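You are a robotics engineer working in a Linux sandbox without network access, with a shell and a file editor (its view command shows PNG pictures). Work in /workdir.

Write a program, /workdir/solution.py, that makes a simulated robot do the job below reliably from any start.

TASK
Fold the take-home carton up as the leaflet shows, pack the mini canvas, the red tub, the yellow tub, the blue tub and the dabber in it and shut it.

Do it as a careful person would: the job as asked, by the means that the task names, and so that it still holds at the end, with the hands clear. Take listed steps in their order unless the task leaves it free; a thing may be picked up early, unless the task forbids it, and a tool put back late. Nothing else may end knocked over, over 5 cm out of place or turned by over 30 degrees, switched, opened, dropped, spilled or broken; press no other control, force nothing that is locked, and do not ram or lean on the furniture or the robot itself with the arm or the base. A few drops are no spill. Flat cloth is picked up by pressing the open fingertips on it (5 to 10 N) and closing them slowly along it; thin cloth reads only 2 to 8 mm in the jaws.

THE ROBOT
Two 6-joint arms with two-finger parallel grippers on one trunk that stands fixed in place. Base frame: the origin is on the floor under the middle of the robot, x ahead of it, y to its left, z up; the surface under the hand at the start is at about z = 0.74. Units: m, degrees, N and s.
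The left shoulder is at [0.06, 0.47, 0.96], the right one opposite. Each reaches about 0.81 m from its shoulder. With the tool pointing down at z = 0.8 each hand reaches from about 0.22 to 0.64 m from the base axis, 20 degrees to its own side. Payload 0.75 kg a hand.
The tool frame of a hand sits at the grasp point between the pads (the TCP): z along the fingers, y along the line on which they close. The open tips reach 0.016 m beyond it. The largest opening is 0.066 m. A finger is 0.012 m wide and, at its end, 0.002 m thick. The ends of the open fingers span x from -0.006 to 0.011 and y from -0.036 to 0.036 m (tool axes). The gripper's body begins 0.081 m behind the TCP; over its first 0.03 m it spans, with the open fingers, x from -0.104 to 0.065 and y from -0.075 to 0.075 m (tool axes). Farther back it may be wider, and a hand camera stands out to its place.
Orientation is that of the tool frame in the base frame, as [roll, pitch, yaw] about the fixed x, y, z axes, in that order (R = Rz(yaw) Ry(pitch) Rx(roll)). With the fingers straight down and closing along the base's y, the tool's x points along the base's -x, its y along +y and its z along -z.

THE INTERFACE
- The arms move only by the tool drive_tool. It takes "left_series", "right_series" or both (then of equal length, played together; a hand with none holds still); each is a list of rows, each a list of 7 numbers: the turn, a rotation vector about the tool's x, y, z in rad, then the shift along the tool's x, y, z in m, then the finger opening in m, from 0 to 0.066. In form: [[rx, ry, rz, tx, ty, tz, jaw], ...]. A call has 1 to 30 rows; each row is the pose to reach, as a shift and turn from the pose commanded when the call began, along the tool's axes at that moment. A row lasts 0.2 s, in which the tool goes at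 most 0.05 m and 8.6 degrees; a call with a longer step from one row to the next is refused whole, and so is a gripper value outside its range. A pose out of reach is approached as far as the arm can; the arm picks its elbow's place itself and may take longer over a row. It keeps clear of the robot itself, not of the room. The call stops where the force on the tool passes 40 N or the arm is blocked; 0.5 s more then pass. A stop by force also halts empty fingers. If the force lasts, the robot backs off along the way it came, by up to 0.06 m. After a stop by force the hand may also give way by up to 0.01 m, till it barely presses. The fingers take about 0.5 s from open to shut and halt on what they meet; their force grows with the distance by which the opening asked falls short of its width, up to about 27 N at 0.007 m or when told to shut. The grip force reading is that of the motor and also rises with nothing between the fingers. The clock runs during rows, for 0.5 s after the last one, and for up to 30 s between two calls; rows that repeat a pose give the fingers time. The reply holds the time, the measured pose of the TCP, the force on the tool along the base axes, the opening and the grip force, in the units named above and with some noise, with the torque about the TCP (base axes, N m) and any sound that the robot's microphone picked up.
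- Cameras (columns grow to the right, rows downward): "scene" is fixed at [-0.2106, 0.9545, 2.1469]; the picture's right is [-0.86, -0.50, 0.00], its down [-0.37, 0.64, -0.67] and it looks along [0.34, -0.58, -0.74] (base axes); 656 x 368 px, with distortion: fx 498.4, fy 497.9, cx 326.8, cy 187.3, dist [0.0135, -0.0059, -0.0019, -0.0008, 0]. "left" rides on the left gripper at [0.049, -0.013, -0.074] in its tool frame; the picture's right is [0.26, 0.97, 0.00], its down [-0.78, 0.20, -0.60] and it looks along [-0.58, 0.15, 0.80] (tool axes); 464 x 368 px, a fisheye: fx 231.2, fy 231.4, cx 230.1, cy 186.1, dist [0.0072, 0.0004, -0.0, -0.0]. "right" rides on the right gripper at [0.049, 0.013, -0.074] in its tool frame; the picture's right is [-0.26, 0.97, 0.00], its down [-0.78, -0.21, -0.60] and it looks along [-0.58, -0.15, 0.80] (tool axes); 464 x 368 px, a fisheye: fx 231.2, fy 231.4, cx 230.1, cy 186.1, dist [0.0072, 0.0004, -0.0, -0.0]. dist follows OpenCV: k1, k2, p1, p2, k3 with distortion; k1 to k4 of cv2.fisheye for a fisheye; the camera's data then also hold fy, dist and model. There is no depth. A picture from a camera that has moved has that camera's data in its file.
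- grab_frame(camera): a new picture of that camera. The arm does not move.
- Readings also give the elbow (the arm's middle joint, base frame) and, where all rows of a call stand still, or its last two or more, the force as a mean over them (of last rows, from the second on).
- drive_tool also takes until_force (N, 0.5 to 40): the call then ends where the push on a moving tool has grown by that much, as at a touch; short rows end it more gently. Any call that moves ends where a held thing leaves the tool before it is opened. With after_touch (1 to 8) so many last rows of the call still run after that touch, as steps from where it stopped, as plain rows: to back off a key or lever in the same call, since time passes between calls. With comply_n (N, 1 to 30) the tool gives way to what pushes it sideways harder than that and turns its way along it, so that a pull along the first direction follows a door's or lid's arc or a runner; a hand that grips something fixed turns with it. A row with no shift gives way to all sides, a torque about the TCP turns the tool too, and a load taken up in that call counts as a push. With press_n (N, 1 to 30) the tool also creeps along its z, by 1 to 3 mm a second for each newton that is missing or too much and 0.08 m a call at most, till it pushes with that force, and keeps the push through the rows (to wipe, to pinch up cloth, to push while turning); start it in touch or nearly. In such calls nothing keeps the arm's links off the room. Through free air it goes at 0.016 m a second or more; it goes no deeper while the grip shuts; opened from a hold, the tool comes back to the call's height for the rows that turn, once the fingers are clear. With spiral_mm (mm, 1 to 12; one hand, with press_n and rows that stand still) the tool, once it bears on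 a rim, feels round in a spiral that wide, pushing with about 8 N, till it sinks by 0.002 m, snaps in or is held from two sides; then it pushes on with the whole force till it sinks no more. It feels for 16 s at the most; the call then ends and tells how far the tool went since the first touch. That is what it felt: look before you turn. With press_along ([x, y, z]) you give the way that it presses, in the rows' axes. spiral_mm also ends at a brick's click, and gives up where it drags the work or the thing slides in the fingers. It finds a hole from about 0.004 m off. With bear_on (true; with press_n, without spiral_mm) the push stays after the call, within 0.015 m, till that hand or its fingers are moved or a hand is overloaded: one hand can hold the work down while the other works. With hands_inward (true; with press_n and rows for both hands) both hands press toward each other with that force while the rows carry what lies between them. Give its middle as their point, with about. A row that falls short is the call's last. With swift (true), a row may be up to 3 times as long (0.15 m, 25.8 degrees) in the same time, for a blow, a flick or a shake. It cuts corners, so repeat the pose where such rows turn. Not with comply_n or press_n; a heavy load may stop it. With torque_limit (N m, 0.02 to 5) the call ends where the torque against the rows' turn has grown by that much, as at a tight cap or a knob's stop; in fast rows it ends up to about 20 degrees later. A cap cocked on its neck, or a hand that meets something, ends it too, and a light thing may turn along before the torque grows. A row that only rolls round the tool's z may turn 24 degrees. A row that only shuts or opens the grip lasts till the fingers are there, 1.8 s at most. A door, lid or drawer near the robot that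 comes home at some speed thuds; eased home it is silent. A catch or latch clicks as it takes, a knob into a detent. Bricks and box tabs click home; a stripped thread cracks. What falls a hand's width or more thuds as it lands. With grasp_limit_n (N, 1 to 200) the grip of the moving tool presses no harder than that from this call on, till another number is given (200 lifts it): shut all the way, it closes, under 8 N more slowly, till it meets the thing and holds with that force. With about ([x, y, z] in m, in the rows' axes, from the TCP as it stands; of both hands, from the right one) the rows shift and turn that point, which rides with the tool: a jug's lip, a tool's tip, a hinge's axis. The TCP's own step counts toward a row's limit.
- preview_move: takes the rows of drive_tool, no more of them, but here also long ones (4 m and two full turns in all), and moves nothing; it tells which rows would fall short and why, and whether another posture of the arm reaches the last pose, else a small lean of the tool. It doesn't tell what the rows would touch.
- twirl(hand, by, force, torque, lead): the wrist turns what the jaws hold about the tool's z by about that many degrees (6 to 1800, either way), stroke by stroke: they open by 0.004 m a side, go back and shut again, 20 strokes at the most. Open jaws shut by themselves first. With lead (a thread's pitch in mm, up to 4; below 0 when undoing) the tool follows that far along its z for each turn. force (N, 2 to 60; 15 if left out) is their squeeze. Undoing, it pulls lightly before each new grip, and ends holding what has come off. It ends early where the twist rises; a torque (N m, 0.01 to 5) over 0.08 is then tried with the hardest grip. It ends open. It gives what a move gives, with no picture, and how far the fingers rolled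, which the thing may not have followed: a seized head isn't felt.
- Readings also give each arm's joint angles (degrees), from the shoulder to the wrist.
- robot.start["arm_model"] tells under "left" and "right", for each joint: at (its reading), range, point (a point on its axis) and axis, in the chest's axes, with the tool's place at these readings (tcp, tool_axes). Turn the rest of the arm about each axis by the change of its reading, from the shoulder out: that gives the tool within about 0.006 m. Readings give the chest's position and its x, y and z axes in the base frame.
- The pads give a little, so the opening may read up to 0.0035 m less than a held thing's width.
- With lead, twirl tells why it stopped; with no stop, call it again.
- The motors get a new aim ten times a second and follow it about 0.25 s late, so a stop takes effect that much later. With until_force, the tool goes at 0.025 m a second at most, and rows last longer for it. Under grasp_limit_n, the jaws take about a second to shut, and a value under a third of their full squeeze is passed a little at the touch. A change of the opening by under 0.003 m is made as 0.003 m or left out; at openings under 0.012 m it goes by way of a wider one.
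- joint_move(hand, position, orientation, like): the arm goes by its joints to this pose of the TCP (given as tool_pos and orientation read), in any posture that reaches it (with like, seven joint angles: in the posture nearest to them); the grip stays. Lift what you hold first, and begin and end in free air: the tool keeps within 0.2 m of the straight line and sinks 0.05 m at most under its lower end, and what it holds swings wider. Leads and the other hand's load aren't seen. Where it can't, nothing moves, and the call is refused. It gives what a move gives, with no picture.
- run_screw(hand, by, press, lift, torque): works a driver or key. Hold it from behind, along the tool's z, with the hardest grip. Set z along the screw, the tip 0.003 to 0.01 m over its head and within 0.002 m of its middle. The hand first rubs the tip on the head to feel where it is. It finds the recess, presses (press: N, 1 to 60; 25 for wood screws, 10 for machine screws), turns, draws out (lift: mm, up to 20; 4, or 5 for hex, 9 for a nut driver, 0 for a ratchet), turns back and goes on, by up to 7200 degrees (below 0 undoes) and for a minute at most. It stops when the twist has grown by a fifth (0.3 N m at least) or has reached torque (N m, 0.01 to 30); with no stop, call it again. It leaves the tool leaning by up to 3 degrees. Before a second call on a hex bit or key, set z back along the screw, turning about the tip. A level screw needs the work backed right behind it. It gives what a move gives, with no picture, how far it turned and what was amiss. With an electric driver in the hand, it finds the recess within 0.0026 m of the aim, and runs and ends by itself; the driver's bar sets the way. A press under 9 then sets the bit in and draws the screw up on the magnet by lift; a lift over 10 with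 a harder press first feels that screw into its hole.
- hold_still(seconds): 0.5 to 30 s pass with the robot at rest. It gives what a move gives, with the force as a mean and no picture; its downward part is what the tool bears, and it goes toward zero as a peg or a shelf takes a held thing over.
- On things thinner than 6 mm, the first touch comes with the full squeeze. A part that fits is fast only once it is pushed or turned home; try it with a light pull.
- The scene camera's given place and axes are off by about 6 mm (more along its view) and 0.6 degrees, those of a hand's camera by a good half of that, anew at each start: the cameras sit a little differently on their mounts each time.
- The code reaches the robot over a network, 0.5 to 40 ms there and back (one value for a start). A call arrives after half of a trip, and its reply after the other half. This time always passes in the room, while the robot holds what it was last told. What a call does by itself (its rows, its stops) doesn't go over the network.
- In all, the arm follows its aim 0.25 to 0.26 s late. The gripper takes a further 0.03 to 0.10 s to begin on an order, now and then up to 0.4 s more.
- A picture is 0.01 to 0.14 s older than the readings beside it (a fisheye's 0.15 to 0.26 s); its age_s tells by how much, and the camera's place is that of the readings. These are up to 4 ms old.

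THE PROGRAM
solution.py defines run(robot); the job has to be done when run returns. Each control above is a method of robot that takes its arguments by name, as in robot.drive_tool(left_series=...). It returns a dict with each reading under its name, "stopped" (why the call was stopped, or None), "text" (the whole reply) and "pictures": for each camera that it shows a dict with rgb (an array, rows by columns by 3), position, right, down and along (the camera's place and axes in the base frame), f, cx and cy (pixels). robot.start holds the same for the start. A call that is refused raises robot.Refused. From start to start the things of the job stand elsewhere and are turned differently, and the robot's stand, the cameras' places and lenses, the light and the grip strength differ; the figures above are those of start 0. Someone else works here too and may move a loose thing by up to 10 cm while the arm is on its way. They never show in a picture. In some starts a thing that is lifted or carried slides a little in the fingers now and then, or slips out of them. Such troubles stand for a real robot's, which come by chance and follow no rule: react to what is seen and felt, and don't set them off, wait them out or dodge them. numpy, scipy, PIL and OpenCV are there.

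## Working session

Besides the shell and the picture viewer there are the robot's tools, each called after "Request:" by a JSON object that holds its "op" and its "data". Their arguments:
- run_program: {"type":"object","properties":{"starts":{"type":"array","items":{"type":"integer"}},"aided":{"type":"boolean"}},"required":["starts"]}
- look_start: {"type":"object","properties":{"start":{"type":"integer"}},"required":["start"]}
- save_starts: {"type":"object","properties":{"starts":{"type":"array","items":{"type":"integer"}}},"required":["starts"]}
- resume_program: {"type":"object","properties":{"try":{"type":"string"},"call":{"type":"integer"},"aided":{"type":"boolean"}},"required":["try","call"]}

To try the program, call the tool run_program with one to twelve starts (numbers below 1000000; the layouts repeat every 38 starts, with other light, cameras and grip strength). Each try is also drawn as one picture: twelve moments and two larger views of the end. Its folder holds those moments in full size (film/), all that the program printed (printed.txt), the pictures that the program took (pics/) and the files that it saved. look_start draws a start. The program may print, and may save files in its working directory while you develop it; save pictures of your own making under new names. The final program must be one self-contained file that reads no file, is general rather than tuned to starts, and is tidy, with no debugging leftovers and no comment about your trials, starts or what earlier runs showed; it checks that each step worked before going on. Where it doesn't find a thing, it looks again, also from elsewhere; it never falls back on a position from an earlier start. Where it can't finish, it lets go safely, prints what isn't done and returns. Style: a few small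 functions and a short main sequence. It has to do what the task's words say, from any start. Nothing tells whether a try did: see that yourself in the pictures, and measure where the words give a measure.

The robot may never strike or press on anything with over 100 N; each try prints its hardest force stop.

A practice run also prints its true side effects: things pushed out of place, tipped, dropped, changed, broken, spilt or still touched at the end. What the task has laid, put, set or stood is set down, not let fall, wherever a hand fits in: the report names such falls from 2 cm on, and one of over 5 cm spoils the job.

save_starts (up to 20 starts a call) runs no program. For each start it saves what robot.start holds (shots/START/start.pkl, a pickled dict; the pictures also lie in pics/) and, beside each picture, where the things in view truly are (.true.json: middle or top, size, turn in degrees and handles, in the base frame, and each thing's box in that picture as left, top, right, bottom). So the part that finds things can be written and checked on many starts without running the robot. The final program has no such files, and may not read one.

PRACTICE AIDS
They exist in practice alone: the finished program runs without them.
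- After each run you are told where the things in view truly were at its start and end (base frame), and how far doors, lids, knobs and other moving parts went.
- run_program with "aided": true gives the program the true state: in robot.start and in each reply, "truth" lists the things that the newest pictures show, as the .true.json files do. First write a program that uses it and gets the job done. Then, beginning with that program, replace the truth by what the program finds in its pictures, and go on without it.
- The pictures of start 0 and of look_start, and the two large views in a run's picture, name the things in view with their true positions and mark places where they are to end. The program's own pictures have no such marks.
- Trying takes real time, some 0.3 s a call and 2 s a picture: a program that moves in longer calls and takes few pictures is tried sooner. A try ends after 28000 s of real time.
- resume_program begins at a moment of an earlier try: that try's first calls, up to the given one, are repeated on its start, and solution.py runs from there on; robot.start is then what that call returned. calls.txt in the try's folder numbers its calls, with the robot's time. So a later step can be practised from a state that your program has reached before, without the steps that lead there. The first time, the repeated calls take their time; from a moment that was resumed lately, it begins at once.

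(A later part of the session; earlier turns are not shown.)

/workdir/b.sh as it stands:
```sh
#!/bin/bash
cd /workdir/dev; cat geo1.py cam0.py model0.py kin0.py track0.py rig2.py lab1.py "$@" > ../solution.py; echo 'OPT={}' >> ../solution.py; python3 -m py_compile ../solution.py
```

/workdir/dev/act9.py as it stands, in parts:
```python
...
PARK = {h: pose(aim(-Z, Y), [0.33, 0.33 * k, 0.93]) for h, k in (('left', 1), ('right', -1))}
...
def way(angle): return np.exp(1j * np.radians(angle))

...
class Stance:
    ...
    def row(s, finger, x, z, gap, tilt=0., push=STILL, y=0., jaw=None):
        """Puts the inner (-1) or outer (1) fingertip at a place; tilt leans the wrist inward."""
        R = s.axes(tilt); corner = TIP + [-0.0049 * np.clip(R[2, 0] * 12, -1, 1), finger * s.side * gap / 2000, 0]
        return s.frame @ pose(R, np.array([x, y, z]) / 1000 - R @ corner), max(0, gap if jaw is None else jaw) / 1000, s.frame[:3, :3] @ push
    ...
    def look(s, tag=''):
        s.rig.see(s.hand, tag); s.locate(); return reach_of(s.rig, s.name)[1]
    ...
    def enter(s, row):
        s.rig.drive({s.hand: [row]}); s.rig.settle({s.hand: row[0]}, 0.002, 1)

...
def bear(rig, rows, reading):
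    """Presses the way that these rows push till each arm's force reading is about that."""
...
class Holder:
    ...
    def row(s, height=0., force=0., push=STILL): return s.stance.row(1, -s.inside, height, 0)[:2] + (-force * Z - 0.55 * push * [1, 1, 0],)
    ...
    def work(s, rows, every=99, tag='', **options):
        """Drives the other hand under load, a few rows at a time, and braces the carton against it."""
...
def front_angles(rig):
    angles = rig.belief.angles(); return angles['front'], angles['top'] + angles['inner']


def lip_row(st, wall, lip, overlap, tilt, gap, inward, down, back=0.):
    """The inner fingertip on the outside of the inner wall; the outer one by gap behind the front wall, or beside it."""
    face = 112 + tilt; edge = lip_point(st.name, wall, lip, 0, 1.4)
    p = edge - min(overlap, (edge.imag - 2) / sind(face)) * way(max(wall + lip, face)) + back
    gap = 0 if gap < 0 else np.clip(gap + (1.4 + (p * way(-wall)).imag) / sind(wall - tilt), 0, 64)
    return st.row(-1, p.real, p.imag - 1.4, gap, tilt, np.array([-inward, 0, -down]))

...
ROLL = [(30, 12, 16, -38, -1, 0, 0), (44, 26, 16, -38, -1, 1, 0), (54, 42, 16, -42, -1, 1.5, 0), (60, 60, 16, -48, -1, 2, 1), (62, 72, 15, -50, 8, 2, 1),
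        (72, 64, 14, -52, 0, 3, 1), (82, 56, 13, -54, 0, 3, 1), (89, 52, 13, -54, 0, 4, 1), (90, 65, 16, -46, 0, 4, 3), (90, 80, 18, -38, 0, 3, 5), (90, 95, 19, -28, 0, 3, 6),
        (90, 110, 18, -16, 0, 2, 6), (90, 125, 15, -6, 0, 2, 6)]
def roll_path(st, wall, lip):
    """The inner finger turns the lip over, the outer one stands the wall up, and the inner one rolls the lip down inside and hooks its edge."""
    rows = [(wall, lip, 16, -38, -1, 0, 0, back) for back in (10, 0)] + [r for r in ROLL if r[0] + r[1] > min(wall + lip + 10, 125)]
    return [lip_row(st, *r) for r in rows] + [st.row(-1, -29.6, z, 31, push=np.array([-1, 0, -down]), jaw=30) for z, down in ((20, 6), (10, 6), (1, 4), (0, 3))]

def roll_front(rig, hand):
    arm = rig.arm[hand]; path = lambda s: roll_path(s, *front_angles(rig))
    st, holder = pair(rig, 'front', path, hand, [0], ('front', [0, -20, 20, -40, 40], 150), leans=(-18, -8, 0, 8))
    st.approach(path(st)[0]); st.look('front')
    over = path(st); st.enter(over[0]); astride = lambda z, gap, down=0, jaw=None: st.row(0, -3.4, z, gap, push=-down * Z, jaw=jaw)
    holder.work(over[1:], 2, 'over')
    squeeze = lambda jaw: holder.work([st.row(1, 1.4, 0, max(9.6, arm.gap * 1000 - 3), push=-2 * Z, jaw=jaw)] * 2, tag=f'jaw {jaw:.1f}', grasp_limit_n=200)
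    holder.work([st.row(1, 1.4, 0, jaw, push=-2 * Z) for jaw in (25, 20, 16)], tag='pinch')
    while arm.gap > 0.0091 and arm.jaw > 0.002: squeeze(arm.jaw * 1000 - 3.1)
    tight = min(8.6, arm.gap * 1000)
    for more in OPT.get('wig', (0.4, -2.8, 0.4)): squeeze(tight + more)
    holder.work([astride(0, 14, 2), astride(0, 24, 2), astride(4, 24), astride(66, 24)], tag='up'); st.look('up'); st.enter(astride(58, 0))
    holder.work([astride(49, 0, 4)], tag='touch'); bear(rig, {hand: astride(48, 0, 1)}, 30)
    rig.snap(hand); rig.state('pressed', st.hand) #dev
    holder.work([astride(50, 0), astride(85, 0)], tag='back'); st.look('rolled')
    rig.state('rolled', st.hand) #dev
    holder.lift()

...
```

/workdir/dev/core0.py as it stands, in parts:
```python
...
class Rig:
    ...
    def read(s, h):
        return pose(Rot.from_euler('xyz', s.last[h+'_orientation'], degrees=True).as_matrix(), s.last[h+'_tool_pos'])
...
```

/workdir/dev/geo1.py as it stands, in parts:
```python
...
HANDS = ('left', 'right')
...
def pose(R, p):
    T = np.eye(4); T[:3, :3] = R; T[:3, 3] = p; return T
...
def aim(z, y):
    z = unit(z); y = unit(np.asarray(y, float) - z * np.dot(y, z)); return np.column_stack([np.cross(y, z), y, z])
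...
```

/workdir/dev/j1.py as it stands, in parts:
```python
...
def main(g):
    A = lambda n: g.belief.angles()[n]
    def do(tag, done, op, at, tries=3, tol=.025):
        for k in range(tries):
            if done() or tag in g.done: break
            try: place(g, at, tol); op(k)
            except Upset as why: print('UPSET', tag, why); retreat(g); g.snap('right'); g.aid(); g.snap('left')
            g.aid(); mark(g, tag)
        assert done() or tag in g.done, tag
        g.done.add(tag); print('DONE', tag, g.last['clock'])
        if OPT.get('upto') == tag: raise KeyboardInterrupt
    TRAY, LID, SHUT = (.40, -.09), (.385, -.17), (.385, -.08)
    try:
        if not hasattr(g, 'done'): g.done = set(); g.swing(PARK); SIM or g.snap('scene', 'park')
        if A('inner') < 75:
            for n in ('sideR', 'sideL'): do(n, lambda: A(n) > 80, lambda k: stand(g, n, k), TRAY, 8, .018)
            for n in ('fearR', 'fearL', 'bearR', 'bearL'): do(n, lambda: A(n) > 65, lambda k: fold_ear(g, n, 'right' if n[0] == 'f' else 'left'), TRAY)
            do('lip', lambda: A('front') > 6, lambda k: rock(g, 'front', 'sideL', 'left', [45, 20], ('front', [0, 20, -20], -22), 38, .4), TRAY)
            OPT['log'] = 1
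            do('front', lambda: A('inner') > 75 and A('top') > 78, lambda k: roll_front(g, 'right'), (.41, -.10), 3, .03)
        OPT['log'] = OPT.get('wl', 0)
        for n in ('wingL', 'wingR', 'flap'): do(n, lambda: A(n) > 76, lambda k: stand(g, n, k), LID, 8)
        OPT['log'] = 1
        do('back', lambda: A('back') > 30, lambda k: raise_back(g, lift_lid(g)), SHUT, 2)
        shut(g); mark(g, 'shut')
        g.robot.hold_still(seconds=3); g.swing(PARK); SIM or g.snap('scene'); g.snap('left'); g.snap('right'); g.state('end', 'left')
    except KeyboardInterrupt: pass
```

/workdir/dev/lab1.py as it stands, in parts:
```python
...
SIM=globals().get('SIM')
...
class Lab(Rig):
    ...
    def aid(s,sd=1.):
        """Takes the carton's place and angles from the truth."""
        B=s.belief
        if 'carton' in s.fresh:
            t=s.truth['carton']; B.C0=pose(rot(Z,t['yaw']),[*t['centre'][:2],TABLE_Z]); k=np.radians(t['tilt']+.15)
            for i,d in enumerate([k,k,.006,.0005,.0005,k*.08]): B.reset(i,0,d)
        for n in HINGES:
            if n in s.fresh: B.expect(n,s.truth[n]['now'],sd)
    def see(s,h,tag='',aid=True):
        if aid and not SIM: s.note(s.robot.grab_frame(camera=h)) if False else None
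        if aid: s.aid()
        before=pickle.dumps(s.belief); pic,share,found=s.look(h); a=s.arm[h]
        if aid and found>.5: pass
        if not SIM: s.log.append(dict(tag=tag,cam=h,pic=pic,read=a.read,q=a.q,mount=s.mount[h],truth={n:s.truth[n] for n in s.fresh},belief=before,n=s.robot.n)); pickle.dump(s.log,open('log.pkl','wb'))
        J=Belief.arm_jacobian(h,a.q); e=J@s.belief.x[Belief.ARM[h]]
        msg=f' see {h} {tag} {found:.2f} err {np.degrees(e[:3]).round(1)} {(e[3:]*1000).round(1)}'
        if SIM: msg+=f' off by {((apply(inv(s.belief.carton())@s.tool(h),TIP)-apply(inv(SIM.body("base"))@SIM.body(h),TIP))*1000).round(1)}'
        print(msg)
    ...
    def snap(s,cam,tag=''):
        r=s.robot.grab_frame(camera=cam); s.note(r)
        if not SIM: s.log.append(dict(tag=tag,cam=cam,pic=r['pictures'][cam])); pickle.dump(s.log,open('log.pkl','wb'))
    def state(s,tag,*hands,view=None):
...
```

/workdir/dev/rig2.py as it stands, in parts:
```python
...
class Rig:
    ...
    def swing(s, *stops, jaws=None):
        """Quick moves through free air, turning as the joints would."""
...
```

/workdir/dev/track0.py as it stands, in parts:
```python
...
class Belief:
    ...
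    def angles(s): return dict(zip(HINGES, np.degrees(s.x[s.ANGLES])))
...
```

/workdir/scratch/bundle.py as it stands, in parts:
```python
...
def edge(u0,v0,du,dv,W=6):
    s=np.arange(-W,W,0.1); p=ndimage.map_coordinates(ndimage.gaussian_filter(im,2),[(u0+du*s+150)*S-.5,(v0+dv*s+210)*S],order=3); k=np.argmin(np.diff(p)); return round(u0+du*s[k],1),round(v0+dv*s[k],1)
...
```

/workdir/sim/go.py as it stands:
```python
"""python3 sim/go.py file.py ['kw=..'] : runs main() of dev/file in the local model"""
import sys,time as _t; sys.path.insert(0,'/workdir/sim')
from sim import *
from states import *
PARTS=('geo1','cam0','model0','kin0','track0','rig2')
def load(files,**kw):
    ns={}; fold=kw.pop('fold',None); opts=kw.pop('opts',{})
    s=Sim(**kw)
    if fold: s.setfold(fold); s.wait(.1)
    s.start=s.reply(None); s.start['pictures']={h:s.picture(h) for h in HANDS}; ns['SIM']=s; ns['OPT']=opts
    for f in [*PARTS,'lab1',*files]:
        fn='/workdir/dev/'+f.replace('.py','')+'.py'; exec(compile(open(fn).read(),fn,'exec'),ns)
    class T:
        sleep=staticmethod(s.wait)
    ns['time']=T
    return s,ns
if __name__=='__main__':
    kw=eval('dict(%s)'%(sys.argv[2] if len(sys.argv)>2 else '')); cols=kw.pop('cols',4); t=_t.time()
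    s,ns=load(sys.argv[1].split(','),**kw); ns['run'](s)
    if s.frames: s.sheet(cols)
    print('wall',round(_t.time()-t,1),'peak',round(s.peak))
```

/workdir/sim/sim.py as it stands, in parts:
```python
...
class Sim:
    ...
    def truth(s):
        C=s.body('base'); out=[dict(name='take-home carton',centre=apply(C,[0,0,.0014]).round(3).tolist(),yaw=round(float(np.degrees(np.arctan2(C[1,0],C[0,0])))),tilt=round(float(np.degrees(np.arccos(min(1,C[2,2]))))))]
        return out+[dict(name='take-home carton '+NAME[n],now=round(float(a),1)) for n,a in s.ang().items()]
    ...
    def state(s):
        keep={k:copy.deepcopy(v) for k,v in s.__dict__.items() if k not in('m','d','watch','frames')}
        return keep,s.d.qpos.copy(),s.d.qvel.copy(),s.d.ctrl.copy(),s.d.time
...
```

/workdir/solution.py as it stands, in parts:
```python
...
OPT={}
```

```bash
cd /workdir && python3 - <<'E'
p='dev/act9.py'; s=open(p).read()
old=s[s.index("        (72, 64, 14, -52"):s.index("    return [lip_row(st, *r) for r in rows] + [st.row(-1, -29.6")]
new='''        (72, 64, 14, -52, 0, 3, 1), (82, 56, 13, -54, 0, 3, 1), (89, 52, 13, -54, 0, 3, 1), (90, 65, 16, -46, 0, 2, 3), (89, 80, 19, -38, 0, 0, 4), (88, 92, 24, -30, 0, 0, 5),
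        (89, 108, 25, -18, 0, 0, 7), (90, 125, 17, -6, 0, 1, 6)]
def roll_path(st, wall, lip):
    """The inner finger turns the lip over, the outer one stands the wall up, and the inner one rolls the lip down inside and hooks its edge."""
    if lip < 60: rows = [(wall, lip, 16, -38, -1, 0, 0, back) for back in (10, 0)] + [r for r in ROLL if r[0] + r[1] > min(wall + lip + 10, 125)]
    else: rows = [(w, lip - 10, 22, max(-52, w - 120), gap, 2, 0) for w, gap in ((wall, 8), (wall, 0), (68, 0), (80, 0), (89, 0))] + ROLL[-2:]
'''
s=s.replace(old,new)
old=s[s.index("st.look('up'); st.enter(astride(58, 0))"):s.index("    rig.state('rolled'")]
new='''st.look('up')
    if sum(front_angles(rig)) > 255:
        st.enter(astride(58, 0)); holder.work([astride(49, 0, 4)], tag='touch'); bear(rig, {hand: astride(48, 0, 1)}, 30)
        rig.snap(hand); rig.state('pressed', st.hand) #dev
        holder.work([astride(50, 0), astride(85, 0)], tag='back'); st.look('rolled')
'''
s=s.replace(old,new)
s=s.replace("astride(66, 24)], tag='up')","astride(50, 30), astride(80, 40)], tag='up')")
open(p,'w').write(s)
E
cat > dev/i3.py <<'E'
def main(g):
    g.swing(PARK); OPT['log']=OPT.get('log',1)
    for k in range(OPT.get('n',1)):
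        roll_front(g,'right'); g.aid()
        if g.belief.angles()['top']>85: break
E
GREP='over|up t|click|Error|!!' W=130 python3 sim/batch.py act9,i3 "C=(.41,-.10,0),off=1,edge=.2,mu_f=.6" "fold=E(83,84,front=12)" "fold=E(93,86,front=12),seed=1" "fold=E(88,86,front=12),seed=2" "fold=E(88,86,front=48,top=40,inner=60),seed=3" | sed -E 's/ \| hold [0-9]+//; s/ e\[[^]]*\]//; s/\| \[0.*//'
```

```text
--0 fold=E(83,84,front=12): t=35 at [ 0.411 -0.1  ] 0 peak 28 front=90 top=90 inner=90 sideL=90 fearL=90 bearL=84 sideR=90 fearR=90 bearR=84
   #11 over t=10.9 | r [-3 -178  43] F[2 0 -8] gap 0.0/16 | front=28 top=6 inner=5 sideL=83 fearL=84 bearL=84 si
   #13 over t=12.0 | r [-5 -125  78] F[-2 -5 2] gap 0.0/17 | front=68 
   #15 over t=12.9 | r [-5 -111  58] F[0 -2 6] gap 43.7/0 | front=90 fearL=90 fearR=90 
   #17 over t=13.8 | r [-6 -99 56] F[-4 -10  5] gap 42.7/0 | front=91 top=18 inner=10 fearL=101 fearR=101 
   #19 over t=14.9 | r [-5 -83 56] F[-0 -3 -2] gap 43.8/0 | top=45 
   #21 over t=16.2 | r [-4 -85 53] F[0 -1 1] gap 30.8/1 | top=62 
   #23 over t=17.5 | r [-4 -82 38] F[-2 -4 12] gap 31.3/1 | top=94 inner=24 sideL=90 fearL=92 sideR=90 fearR=92 | 
   #25 over t=18.4 | r [-6 -82  9] F[-2 -4 8] gap 31.0/4 | front=88 top=89 inner=61 fearL=90 fearR=90 
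   #27 over t=19.3 | r [-7 -82  6] F[-4 -5 9] gap 31.0/4 | 
      !! 36 sound: a click
   #43 up t=29.1 | r [-5 -94 84] F[-0 1 -6] gap 40.0/0 | 
--1 fold=E(93,86,front=12),seed=1: t=36 at [ 0.411 -0.1  ] 0 peak 37 front=90 top=90 inner=90 sideL=90 fearL=90 bearL=86 sideR=90 fearR=90 bearR=86
   #11 over t=10.7 | r [-2 -178  43] F[2 0 -8] gap 0.0/16 | front=28 top=6 inner=5 sideL=92 fearL=87 bearL=86 si
   #13 over t=11.8 | r [-4 -125  78] F[-2 -5 2] gap 0.0/17 | front=68 fearL=89 fearR=89 
   #15 over t=12.7 | r [-5 -111  58] F[1 -2 6] gap 43.7/0 | front=89 
   #17 over t=13.6 | r [-5 -99 56] F[-4 -10  5] gap 42.7/0 | top=19 inner=11 
   #19 over t=14.7 | r [-5 -83 57] F[-0 -3 -2] gap 43.8/0 | top=45 
   #21 over t=16.0 | r [-4 -85 53] F[0 -1 1] gap 30.8/1 | top=62 inner=13 
   #23 over t=17.3 | r [-4 -86 52] F[-6 -8 23] gap 30.5/0 | top=68 inner=26 
   #25 over t=18.2 | r [-4 -81 12] F[0 -2 7] gap 31.6/6 | top=91 inner=58 
   #27 over t=19.1 | r [-6 -81  5] F[2 -1 7] gap 31.4/5 | front=88 top=87 inner=62 
      !! 40 sound: a click
   #43 up t=29.1 | r [-5 -94 84] F[-0 1 -6] gap 40.0/0 | 
--2 fold=E(88,86,front=12),seed=2: t=36 at [ 0.411 -0.101] 0 peak 26 front=90 top=90 inner=90 sideL=90 fearL=90 bearL=86 sideR=90 fearR=90 bearR=86
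   #11 over t=10.9 | r [-3 -178  43] F[2 0 -8] gap 0.0/16 | front=27 top=6 inner=5 sideL=88 fearL=86 bearL=86 si
   #13 over t=12.0 | r [-4 -125  78] F[-3 -5 2] gap 0.0/17 | front=66 
   #15 over t=12.9 | r [-5 -111  57] F[0 -2 6] gap 43.7/0 | front=88 fearL=89 fearR=89 
   #17 over t=13.8 | r [-6 -99 56] F[-5 -10  5] gap 42.7/0 | front=91 top=17 inner=10 
   #19 over t=14.9 | r [-5 -82 56] F[-0 -3 -3] gap 43.7/0 | top=47 
   #21 over t=16.2 | r [-5 -82 53] F[0 0 0] gap 30.9/1 | front=89 top=69 
   #23 over t=17.5 | r [-7 -79 38] F[-3 -2 11] gap 31.1/0 | top=94 inner=31 sideL=90 sideR=90 
   #25 over t=18.4 | r [-9 -77  8] F[-2 -0 7] gap 30.5/2 | top=90 inner=61 
   #27 over t=19.3 | r [-9 -77  6] F[-5 0 7] gap 30.4/2 | 
      !! 36 sound: a click
   #43 up t=29.3 | r [-5 -92 84] F[-0 1 -6] gap 40.0/0 | 
--3 fold=E(88,86,front=48,top=40,inner=60),seed=3: t=32 at [ 0.411 -0.102] 0 peak 29 front=48 top=40 inner=60 sideL=88 fearL=86 bearL=86 sideR=88 fearR=86 bearR=86
   #12 over t=10.6 | r [-2 -104  49] F[-5 -6 6] gap 33.4/0 | front=64 top=40 inner=60 sideL=88 fearL=87 bearL=86
   #14 over t=11.9 | r [-2 -89 46] F[0 -2 -7] gap 33.7/1 | front=81 top=42 inner=62 fearL=89 fearR=89 
   #16 over t=13.2 | r [-3 -85 34] F[-3 -4 8] gap 31.5/2 | front=83 top=53 inner=81 
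   #18 over t=14.1 | r [-7 -81 11] F[-3 -4 8] gap 30.8/3 | front=86 top=58 inner=90 
   #20 over t=15.0 | r [-7 -81  6] F[-4 -5 9] gap 30.8/3 | 
   #36 up t=25.2 | r [-5 -93 83] F[0 1 -6] gap 40.0/0 | inner=105 
```

```bash
cd /workdir && python3 - <<'E'
p='dev/act9.py'; s=open(p).read()
s=s.replace("(68, 0), (80, 0), (89, 0))] + ROLL[-2:]","(68, 0), (80, 0), (90, 0))] + [(90, lip - 10, 36, -22, 0, 0, 0), (90, lip + 5, 36, -18, 0, 0, 8)] + ROLL[-1:]")
open(p,'w').write(s)
p='dev/j1.py'; s=open(p).read()
s=s.replace("""g.done = set(); g.swing(PARK); SIM or g.snap('scene', 'park')""","""
            g.done = set()
            for x, y, z in ((.28, .2, 1.02), (.32, .40, .98)):
                g.swing({h: pose(aim(-Z, Y), [x, y * k, z]) for h, k in (('left', 1), ('right', -1))}); time.sleep(.3)
                for c in HANDS if SIM else (*HANDS, 'scene'): g.snap(c, 'survey')
            g.swing(PARK)""")
open(p,'w').write(s)
p='dev/lab1.py'; s=open(p).read()
s=s.replace("s.log.append(dict(tag=tag,cam=cam,pic=r['pictures'][cam]))","s.log.append(dict(tag=tag,cam=cam,pic=r['pictures'][cam],truth={n:s.truth[n] for n in s.fresh},n=s.robot.n,**(dict(read=s.arm[cam].read,q=s.arm[cam].q,mount=s.mount[cam]) if cam in HANDS else {})))")
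# one record at a time instead of rewriting the whole log
s=s.replace("; pickle.dump(s.log,open('log.pkl','wb'))","; pickle.dump(s.log.pop(),open('log.pkl','ab'))")
open(p,'w').write(s)
E
cat scratch/lv.py; cat > scratch/rd.py <<'E'
import pickle,glob
def rd(run):
    f=open(sorted(glob.glob(f'/workdir/runs/{run}*'))[-1]+'/log.pkl','rb'); out=[]
    while True:
        try: x=pickle.load(f)
        except EOFError: return out
        out+=x if isinstance(x,list) else [x]
E
GREP='up t|click|Error|!!|DONE' W=130 python3 sim/batch.py act9,i3 "C=(.41,-.10,0),off=1,edge=.2,mu_f=.6" "fold=E(88,86,front=48,top=40,inner=60),seed=3" "fold=E(88,86,front=50,top=54,inner=30),seed=4"
```

```text
#!/usr/bin/env python3
import sys,cv2,numpy as np,pickle,glob
# usage: lv.py run scale cols tags...
run,sc,cols=sys.argv[1],float(sys.argv[2]),int(sys.argv[3])
run=sorted(glob.glob(f'/workdir/runs/{run}*'))[-1]
L=pickle.load(open(run+'/log.pkl','rb'))
tags=sys.argv[4:]
ims=[]
for i,e in enumerate(L):
    if tags and e['tag'] not in tags and str(i) not in tags: continue
    im=e['pic']['rgb'][:,:,::-1].copy()
    if e['cam']!='scene': im=cv2.rotate(im,cv2.ROTATE_180)
    im=cv2.resize(im,None,fx=sc,fy=sc,interpolation=cv2.INTER_CUBIC if sc>=1 else cv2.INTER_AREA)
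    cv2.putText(im,f"{i} {e['cam']} {e['tag']}",(4,14),0,0.5,(0,255,255),1)
    ims.append(im)
H=max(i.shape[0] for i in ims);W=max(i.shape[1] for i in ims)
ims=[np.pad(i,((0,H-i.shape[0]),(0,W-i.shape[1]),(0,0))) for i in ims]
while len(ims)%cols: ims.append(np.zeros((H,W,3),np.uint8))
cv2.imwrite('/workdir/scratch/a.png',np.vstack([np.hstack(ims[i:i+cols]) for i in range(0,len(ims),cols)]))
--0 fold=E(88,86,front=48,top=40,inner=60),seed=3: t=33 at [ 0.411 -0.102] 0 peak 29 front=48 top=40 inner=60 sideL=88 fearL=87 bearL=86 sideR=88 fearR=87 bearR=86
   #38 up t=25.9 | r [-4 -93 83] e[1 -1 0] F[0 1 -6] gap 40.0/0 | hold 21 | inner=105 | [0.411, -0.102, 0.741] 0 0
--1 fold=E(88,86,front=50,top=54,inner=30),seed=4: t=15 at [ 0.411 -0.101] 0 peak 40 front=88 top=77 inner=31 sideL=89 fearL=89 bearL=86 sideR=89 fearR=89 bearR=86
      !! 19 force
```

```bash
cd /workdir && for k in 0 1; do grep -A1 -E ' over ' scratch/batch$k.txt | sed -E 's/ \| hold [0-9]+//; s/\| \[0.*//' | cut -c1-170; done; sed -i 's#^L=pickle.load(open(run+.*#sys.path.insert(0,"/workdir/scratch"); from rd import rd; L=rd(sys.argv[1])#' scratch/lv.py
```

```text
#12 over t=10.6 | r [-2 -104  49] e[3 -3 -0] F[-5 -6 6] gap 33.4/0 | front=64 top=40 inner=60 sideL=88 fearL=87 bearL=86 sideR=88 fearR=87 bearR=86 
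       r:m>front[1,2,0] 
#14 over t=11.9 | r [-2 -88 46] e[4 -5 -1] F[0 -2 -7] gap 33.7/1 | front=82 top=42 inner=62 fearL=89 fearR=89 
       r:m>front[0,3,1] 
#16 over t=13.0 | r [-2 -96 48] e[3 -5 -3] F[-3 -4 11] gap 16.8/2 | top=54 inner=74 
       r:p>inner[0,-1,-4] r:m>front[0,3,-1] inner>fearL[0,0,-1] inner>fearR[0,0,-1] 
#18 over t=14.1 | r [-6 -83 22] e[-0 -1 -1] F[-3 -5 8] gap 30.5/2 | front=86 top=61 inner=87 
       r:p>inner[0,-1,-2] r:m>front[-1,3,-1] inner>fearL[0,0,-1] inner>fearR[0,0,-1] 
#20 over t=15.0 | r [-7 -82  6] e[-1 1 2] F[-4 -5 9] gap 31.0/4 | top=56 inner=90 
       r:p>inner[0,-3,-1] r:m>front[0,5,-2] inner>fearL[0,-2,-3] inner>fearR[0,-2,-3] 
#22 over t=15.7 | r [-7 -82  5] e[-1 1 2] F[-4 -5 9] gap 30.9/3 | 
       r:p>inner[0,-2,-1] r:m>front[0,5,-2] inner>fearL[0,-1,-2] inner>fearR[0,-1,-2] 
#12 over t=10.6 | r [-2 -109  57] e[3 -4 1] F[-3 -5 1] gap 30.6/0 | front=66 top=54 inner=30 sideL=88 fearL=87 bearL=86 sideR=88 fearR=87 bearR=86 
       r:m>front[3,5,-7] 
#14 over t=11.9 | r [-2 -85 57] e[2 0 2] F[-1 -2 -5] gap 31.2/1 | front=90 fearL=91 fearR=91 
       r:m>front[0,1,-2] r:m>top[0,2,1] 
#16 over t=13.0 | r [-2 -97 54] e[3 -5 -0] F[-5 -6 15] gap 15.5/0 | front=78 top=71 fearL=89 fearR=89 
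       r:m>top[1,3,-10] 
#18 over t=14.1 | r [-2 -76 50] e[3 7 26] F[-8 -8 31] gap 30.6/2 | front=91 top=90 sideL=90 sideR=90 
       r:m>top[4,5,-27] front>fearL[-1,2,0] front>fearR[1,2,0] top>fearL[0,0,-1] top>fearR[1,0,-1] 
```

```bash
cd /workdir && python3 - <<'E'
p='dev/act9.py'; s=open(p).read()
a=s.index("    if lip < 60: rows ="); b=s.index("def roll_front")
s=s[:a]+'''    if lip < 60:
        rows = [lip_row(st, *r) for r in [(wall, lip, 16, -38, -1, 0, 0, back) for back in (10, 0)] + [r for r in ROLL if r[0] + r[1] > min(wall + lip + 10, 125)]]
    else:
        behind = [(27 - 5j) * way(wall) + 40 * way(45), (27 - 5j) * way(wall)] + [(27 - 1.4j) * way(w) for w in (68, 80, 90)]
        rows = [st.row(1, p.real, p.imag, 66, -45, -2 * X) for p in behind] + [lip_row(st, 90, lip + more, 34, -48, 0, 1, down) for more, down in ((-10, 0), (5, 7))]
        rows += [lip_row(st, *r) for r in ROLL[-2:]]
    return rows + [st.row(-1, -29.6, z, 31, push=np.array([-1, 0, -down]), jaw=30) for z, down in ((20, 6), (10, 6), (1, 4), (0, 3))]

'''+s[b:]
open(p,'w').write(s)
E
GREP=' over |up t|click|Error|!!|DONE' W=170 python3 sim/batch.py act9,i3 "C=(.41,-.10,0),off=1,edge=.2,mu_f=.6" "fold=E(88,86,front=48,top=40,inner=60),seed=3" "fold=E(88,86,front=50,top=54,inner=30),seed=4" | sed -E 's/ \| hold [0-9]+//; s/\| \[0.*//'
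```

```text
--0 fold=E(88,86,front=48,top=40,inner=60),seed=3: t=33 at [ 0.413 -0.101] 1 peak 29 front=48 top=40 inner=60 sideL=88 fearL=86 bearL=86 sideR=88 fearR=86 bearR=86
   #12 over t=10.6 | r [-4 -88 50] e[2 -4 -1] F[-1 -2 -6] gap 66.2/1 | front=62 top=40 inner=60 sideL=88 fearL=87 bearL=86 sideR=88 fearR=87 bearR=86 
   #14 over t=11.5 | r [-3 -80 52] e[2 -5 -1] F[-2 -5 -3] gap 66.3/1 | front=80 fearL=89 fearR=89 
   #16 over t=12.4 | r [-1 -96 40] e[5 -6 -3] F[0 -4 10] gap 26.7/3 | front=76 top=50 inner=73 sideL=90 sideR=90 
   #18 over t=14.3 | r [-7 -86 34] e[-1 -2 -3] F[-2 -5 8] gap 31.6/2 | front=83 top=54 inner=80 
   #20 over t=15.2 | r [-9 -83 12] e[-3 0 -1] F[-3 -5 9] gap 30.8/3 | front=86 top=58 inner=90 
   #22 over t=16.1 | r [-9 -83  6] e[-2 1 3] F[-5 -6 9] gap 31.1/4 | top=56 
   #38 up t=26.3 | r [-8 -94 83] e[1 -1 0] F[0 1 -6] gap 40.0/0 | inner=105 
--1 fold=E(88,86,front=50,top=54,inner=30),seed=4: t=34 at [ 0.414 -0.101] 1 peak 28 front=90 top=90 inner=90 sideL=90 fearL=90 bearL=86 sideR=90 fearR=90 bearR=86
   #12 over t=10.6 | r [-4 -87 50] e[1 -3 -1] F[-1 -2 -6] gap 66.2/1 | front=66 top=54 inner=30 sideL=88 fearL=87 bearL=86 sideR=88 fearR=87 bearR=86 
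   #14 over t=11.5 | r [-4 -79 52] e[1 -4 -1] F[-3 -5 -3] gap 66.3/1 | front=83 fearL=89 fearR=89 
   #16 over t=12.4 | r [-4 -97 42] e[5 -6 -5] F[0 -3 8] gap 25.4/1 | front=79 top=71 inner=38 
   #18 over t=14.3 | r [-10 -83 37] e[-2 -0 -1] F[-3 -5 9] gap 31.4/1 | front=90 top=78 inner=43 fearL=91 fearR=91 
   #20 over t=15.2 | r [-10 -84 14] e[-2 -1 1] F[-4 -6 11] gap 30.7/3 | top=93 inner=56 sideL=90 sideR=90 
   #22 over t=16.1 | r [-10 -84  6] e[-1 -1 2] F[-5 -7 10] gap 31.2/5 | front=88 top=91 inner=59 
      !! 33 sound: a click
   #40 up t=27.6 | r [-9 -94 84] e[1 -1 0] F[0 1 -6] gap 40.0/0 | 
```

```bash
cd /workdir && sed -i 's/66, -45, -2 \* X) for p in behind\] + \[lip_row(st, 90, lip + more, 34, -48, 0, 1, down)/66, -45, -3.5 * X) for p in behind] + [lip_row(st, 90, lip + more, 34, -48, 0, 3.5, down)/' dev/act9.py && ./b.sh act9.py j1.py && (GREP=' over |up t|click|Error|!!|DONE' W=170 python3 sim/batch.py act9,i3 "C=(.41,-.10,0),off=1,edge=.2,mu_f=.6" "fold=E(88,86,front=48,top=40,inner=60),seed=3" | sed -E 's/ \| hold [0-9]+//; s/\| \[0.*//')
```

```text
--0 fold=E(88,86,front=48,top=40,inner=60),seed=3: t=33 at [ 0.413 -0.101] 1 peak 29 front=48 top=40 inner=60 sideL=88 fearL=86 bearL=86 sideR=88 fearR=86 bearR=86
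   #12 over t=10.6 | r [-4 -88 50] e[2 -4 -1] F[-1 -2 -6] gap 66.2/1 | front=62 top=40 inner=60 sideL=88 fearL=87 bearL=86 sideR=88 fearR=87 bearR=86 
   #14 over t=11.5 | r [-3 -80 52] e[2 -5 -1] F[-2 -5 -3] gap 66.3/1 | front=80 fearL=89 fearR=89 
   #16 over t=12.4 | r [-2 -95 39] e[4 -5 -4] F[1 -4 9] gap 26.6/2 | top=52 inner=74 
   #18 over t=14.3 | r [-6 -86 35] e[0 -3 -2] F[-3 -4 8] gap 31.4/1 | front=83 top=54 inner=80 
   #20 over t=15.2 | r [-8 -83 11] e[-2 0 -2] F[-3 -4 8] gap 30.9/3 | front=86 top=58 inner=90 
   #22 over t=16.1 | r [-8 -83  6] e[-2 1 4] F[-5 -5 9] gap 30.8/3 | 
   #38 up t=26.3 | r [-8 -94 83] e[1 -1 0] F[0 1 -6] gap 40.0/0 | 
```

```bash
cd /workdir && grep -n "for p in behind" dev/act9.py; grep -A1 -E ' over ' scratch/batch0.txt | sed -E 's/ \| hold [0-9]+//; s/\| \[0.*//' | cut -c1-170 | head -8;  grep stance scratch/batch0.txt
```

```text
314:        rows = [st.row(1, p.real, p.imag, 66, -45, -3.5 * X) for p in behind] + [lip_row(st, 90, lip + more, 34, -48, 0, 3.5, down) for more, down in ((-10, 0), (5, 7))]
#12 over t=10.6 | r [-4 -88 50] e[2 -4 -1] F[-1 -2 -6] gap 66.2/1 | front=62 top=40 inner=60 sideL=88 fearL=87 bearL=86 sideR=88 fearR=87 bearR=86 
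       r:m>front[1,2,0] 
#14 over t=11.5 | r [-3 -80 52] e[2 -5 -1] F[-2 -5 -3] gap 66.3/1 | front=80 fearL=89 fearR=89 
       r:m>front[1,4,0] 
#16 over t=12.4 | r [-2 -95 39] e[4 -5 -4] F[1 -4 9] gap 26.6/2 | top=52 inner=74 
       r:p>inner[0,-1,-3] r:m>front[0,4,-1] inner>fearL[0,0,-1] inner>fearR[0,0,-1] 
#18 over t=14.3 | r [-6 -86 35] e[0 -3 -2] F[-3 -4 8] gap 31.4/1 | front=83 top=54 inner=80 
       r:p>inner[0,-1,-2] r:m>front[-1,2,-1] inner>fearL[0,0,-2] inner>fearR[0,0,-2] 
 stance front left along 0 lean 15 tilt 15 side 1 score 12.0 comfort 14 room 30
 stance front right along 0 lean -18 tilt 0 side -1 score 2.8 comfort 23 room 11
 stance front left along -40 lean 0 tilt 15 side 1 score 10.0 comfort 14 room 30
 stance front right along 0 lean -8 tilt 0 side -1 score 7.1 comfort 29 room 17
 stance front left along 0 lean 0 tilt 30 side -1 score 9.0 comfort 15 room 23
```

```bash
cd /workdir && python3 - <<'E'
p='dev/act9.py'; s=open(p).read()
s=s.replace("rows = [st.row(1, p.real, p.imag, 66, -45, -3.5 * X) for p in behind] +","rows = [st.row(1, p.real, p.imag, 66, -45, -push * X) for p, push in zip(behind, (0, 0, 3, 5, 6.5))] +")
open(p,'w').write(s)
E
GREP=' over |up t|click|Error|!!|DONE' W=170 python3 sim/batch.py act9,i3 "C=(.41,-.10,0),off=1,edge=.2,mu_f=.6" "fold=E(88,86,front=48,top=40,inner=60),seed=3" | sed -E 's/ \| hold [0-9]+//; s/\| \[0.*//'
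```

```text
--0 fold=E(88,86,front=48,top=40,inner=60),seed=3: t=33 at [ 0.413 -0.099] 1 peak 29 front=48 top=40 inner=60 sideL=88 fearL=86 bearL=86 sideR=88 fearR=86 bearR=86
   #12 over t=10.6 | r [-5 -84 51] e[0 0 -0] F[-1 -3 -6] gap 66.2/1 | front=70 top=40 inner=60 sideL=88 fearL=88 bearL=86 sideR=88 fearR=88 bearR=86 
   #14 over t=11.5 | r [-5 -74 53] e[0 -0 -1] F[-2 -8 -4] gap 66.5/2 | front=90 fearL=90 fearR=90 
   #16 over t=12.4 | r [-6 -94 40] e[2 -3 -3] F[1 -4 8] gap 26.5/2 | front=79 top=51 inner=73 
   #18 over t=14.3 | r [-10 -86 35] e[-1 -2 -1] F[-3 -4 8] gap 31.5/2 | front=82 inner=80 sideL=90 sideR=90 
   #20 over t=15.2 | r [-12 -83 11] e[-3 2 -2] F[-3 -3 8] gap 30.8/3 | front=86 top=58 inner=90 
   #22 over t=16.1 | r [-12 -83  6] e[-2 2 3] F[-5 -4 8] gap 30.7/3 | 
   #38 up t=26.3 | r [-8 -96 83] e[1 -0 0] F[0 1 -6] gap 40.0/0 | inner=105 
```

```bash
cd /workdir && sed -i 's/34, -48, 0, 3.5, down) for more, down in ((-10, 0), (5, 7))/34, -48, 0, 6, down) for more, down in ((-14, 0), (5, 7))/' dev/act9.py && ./b.sh act9.py j1.py
```

```text
(no output)
```

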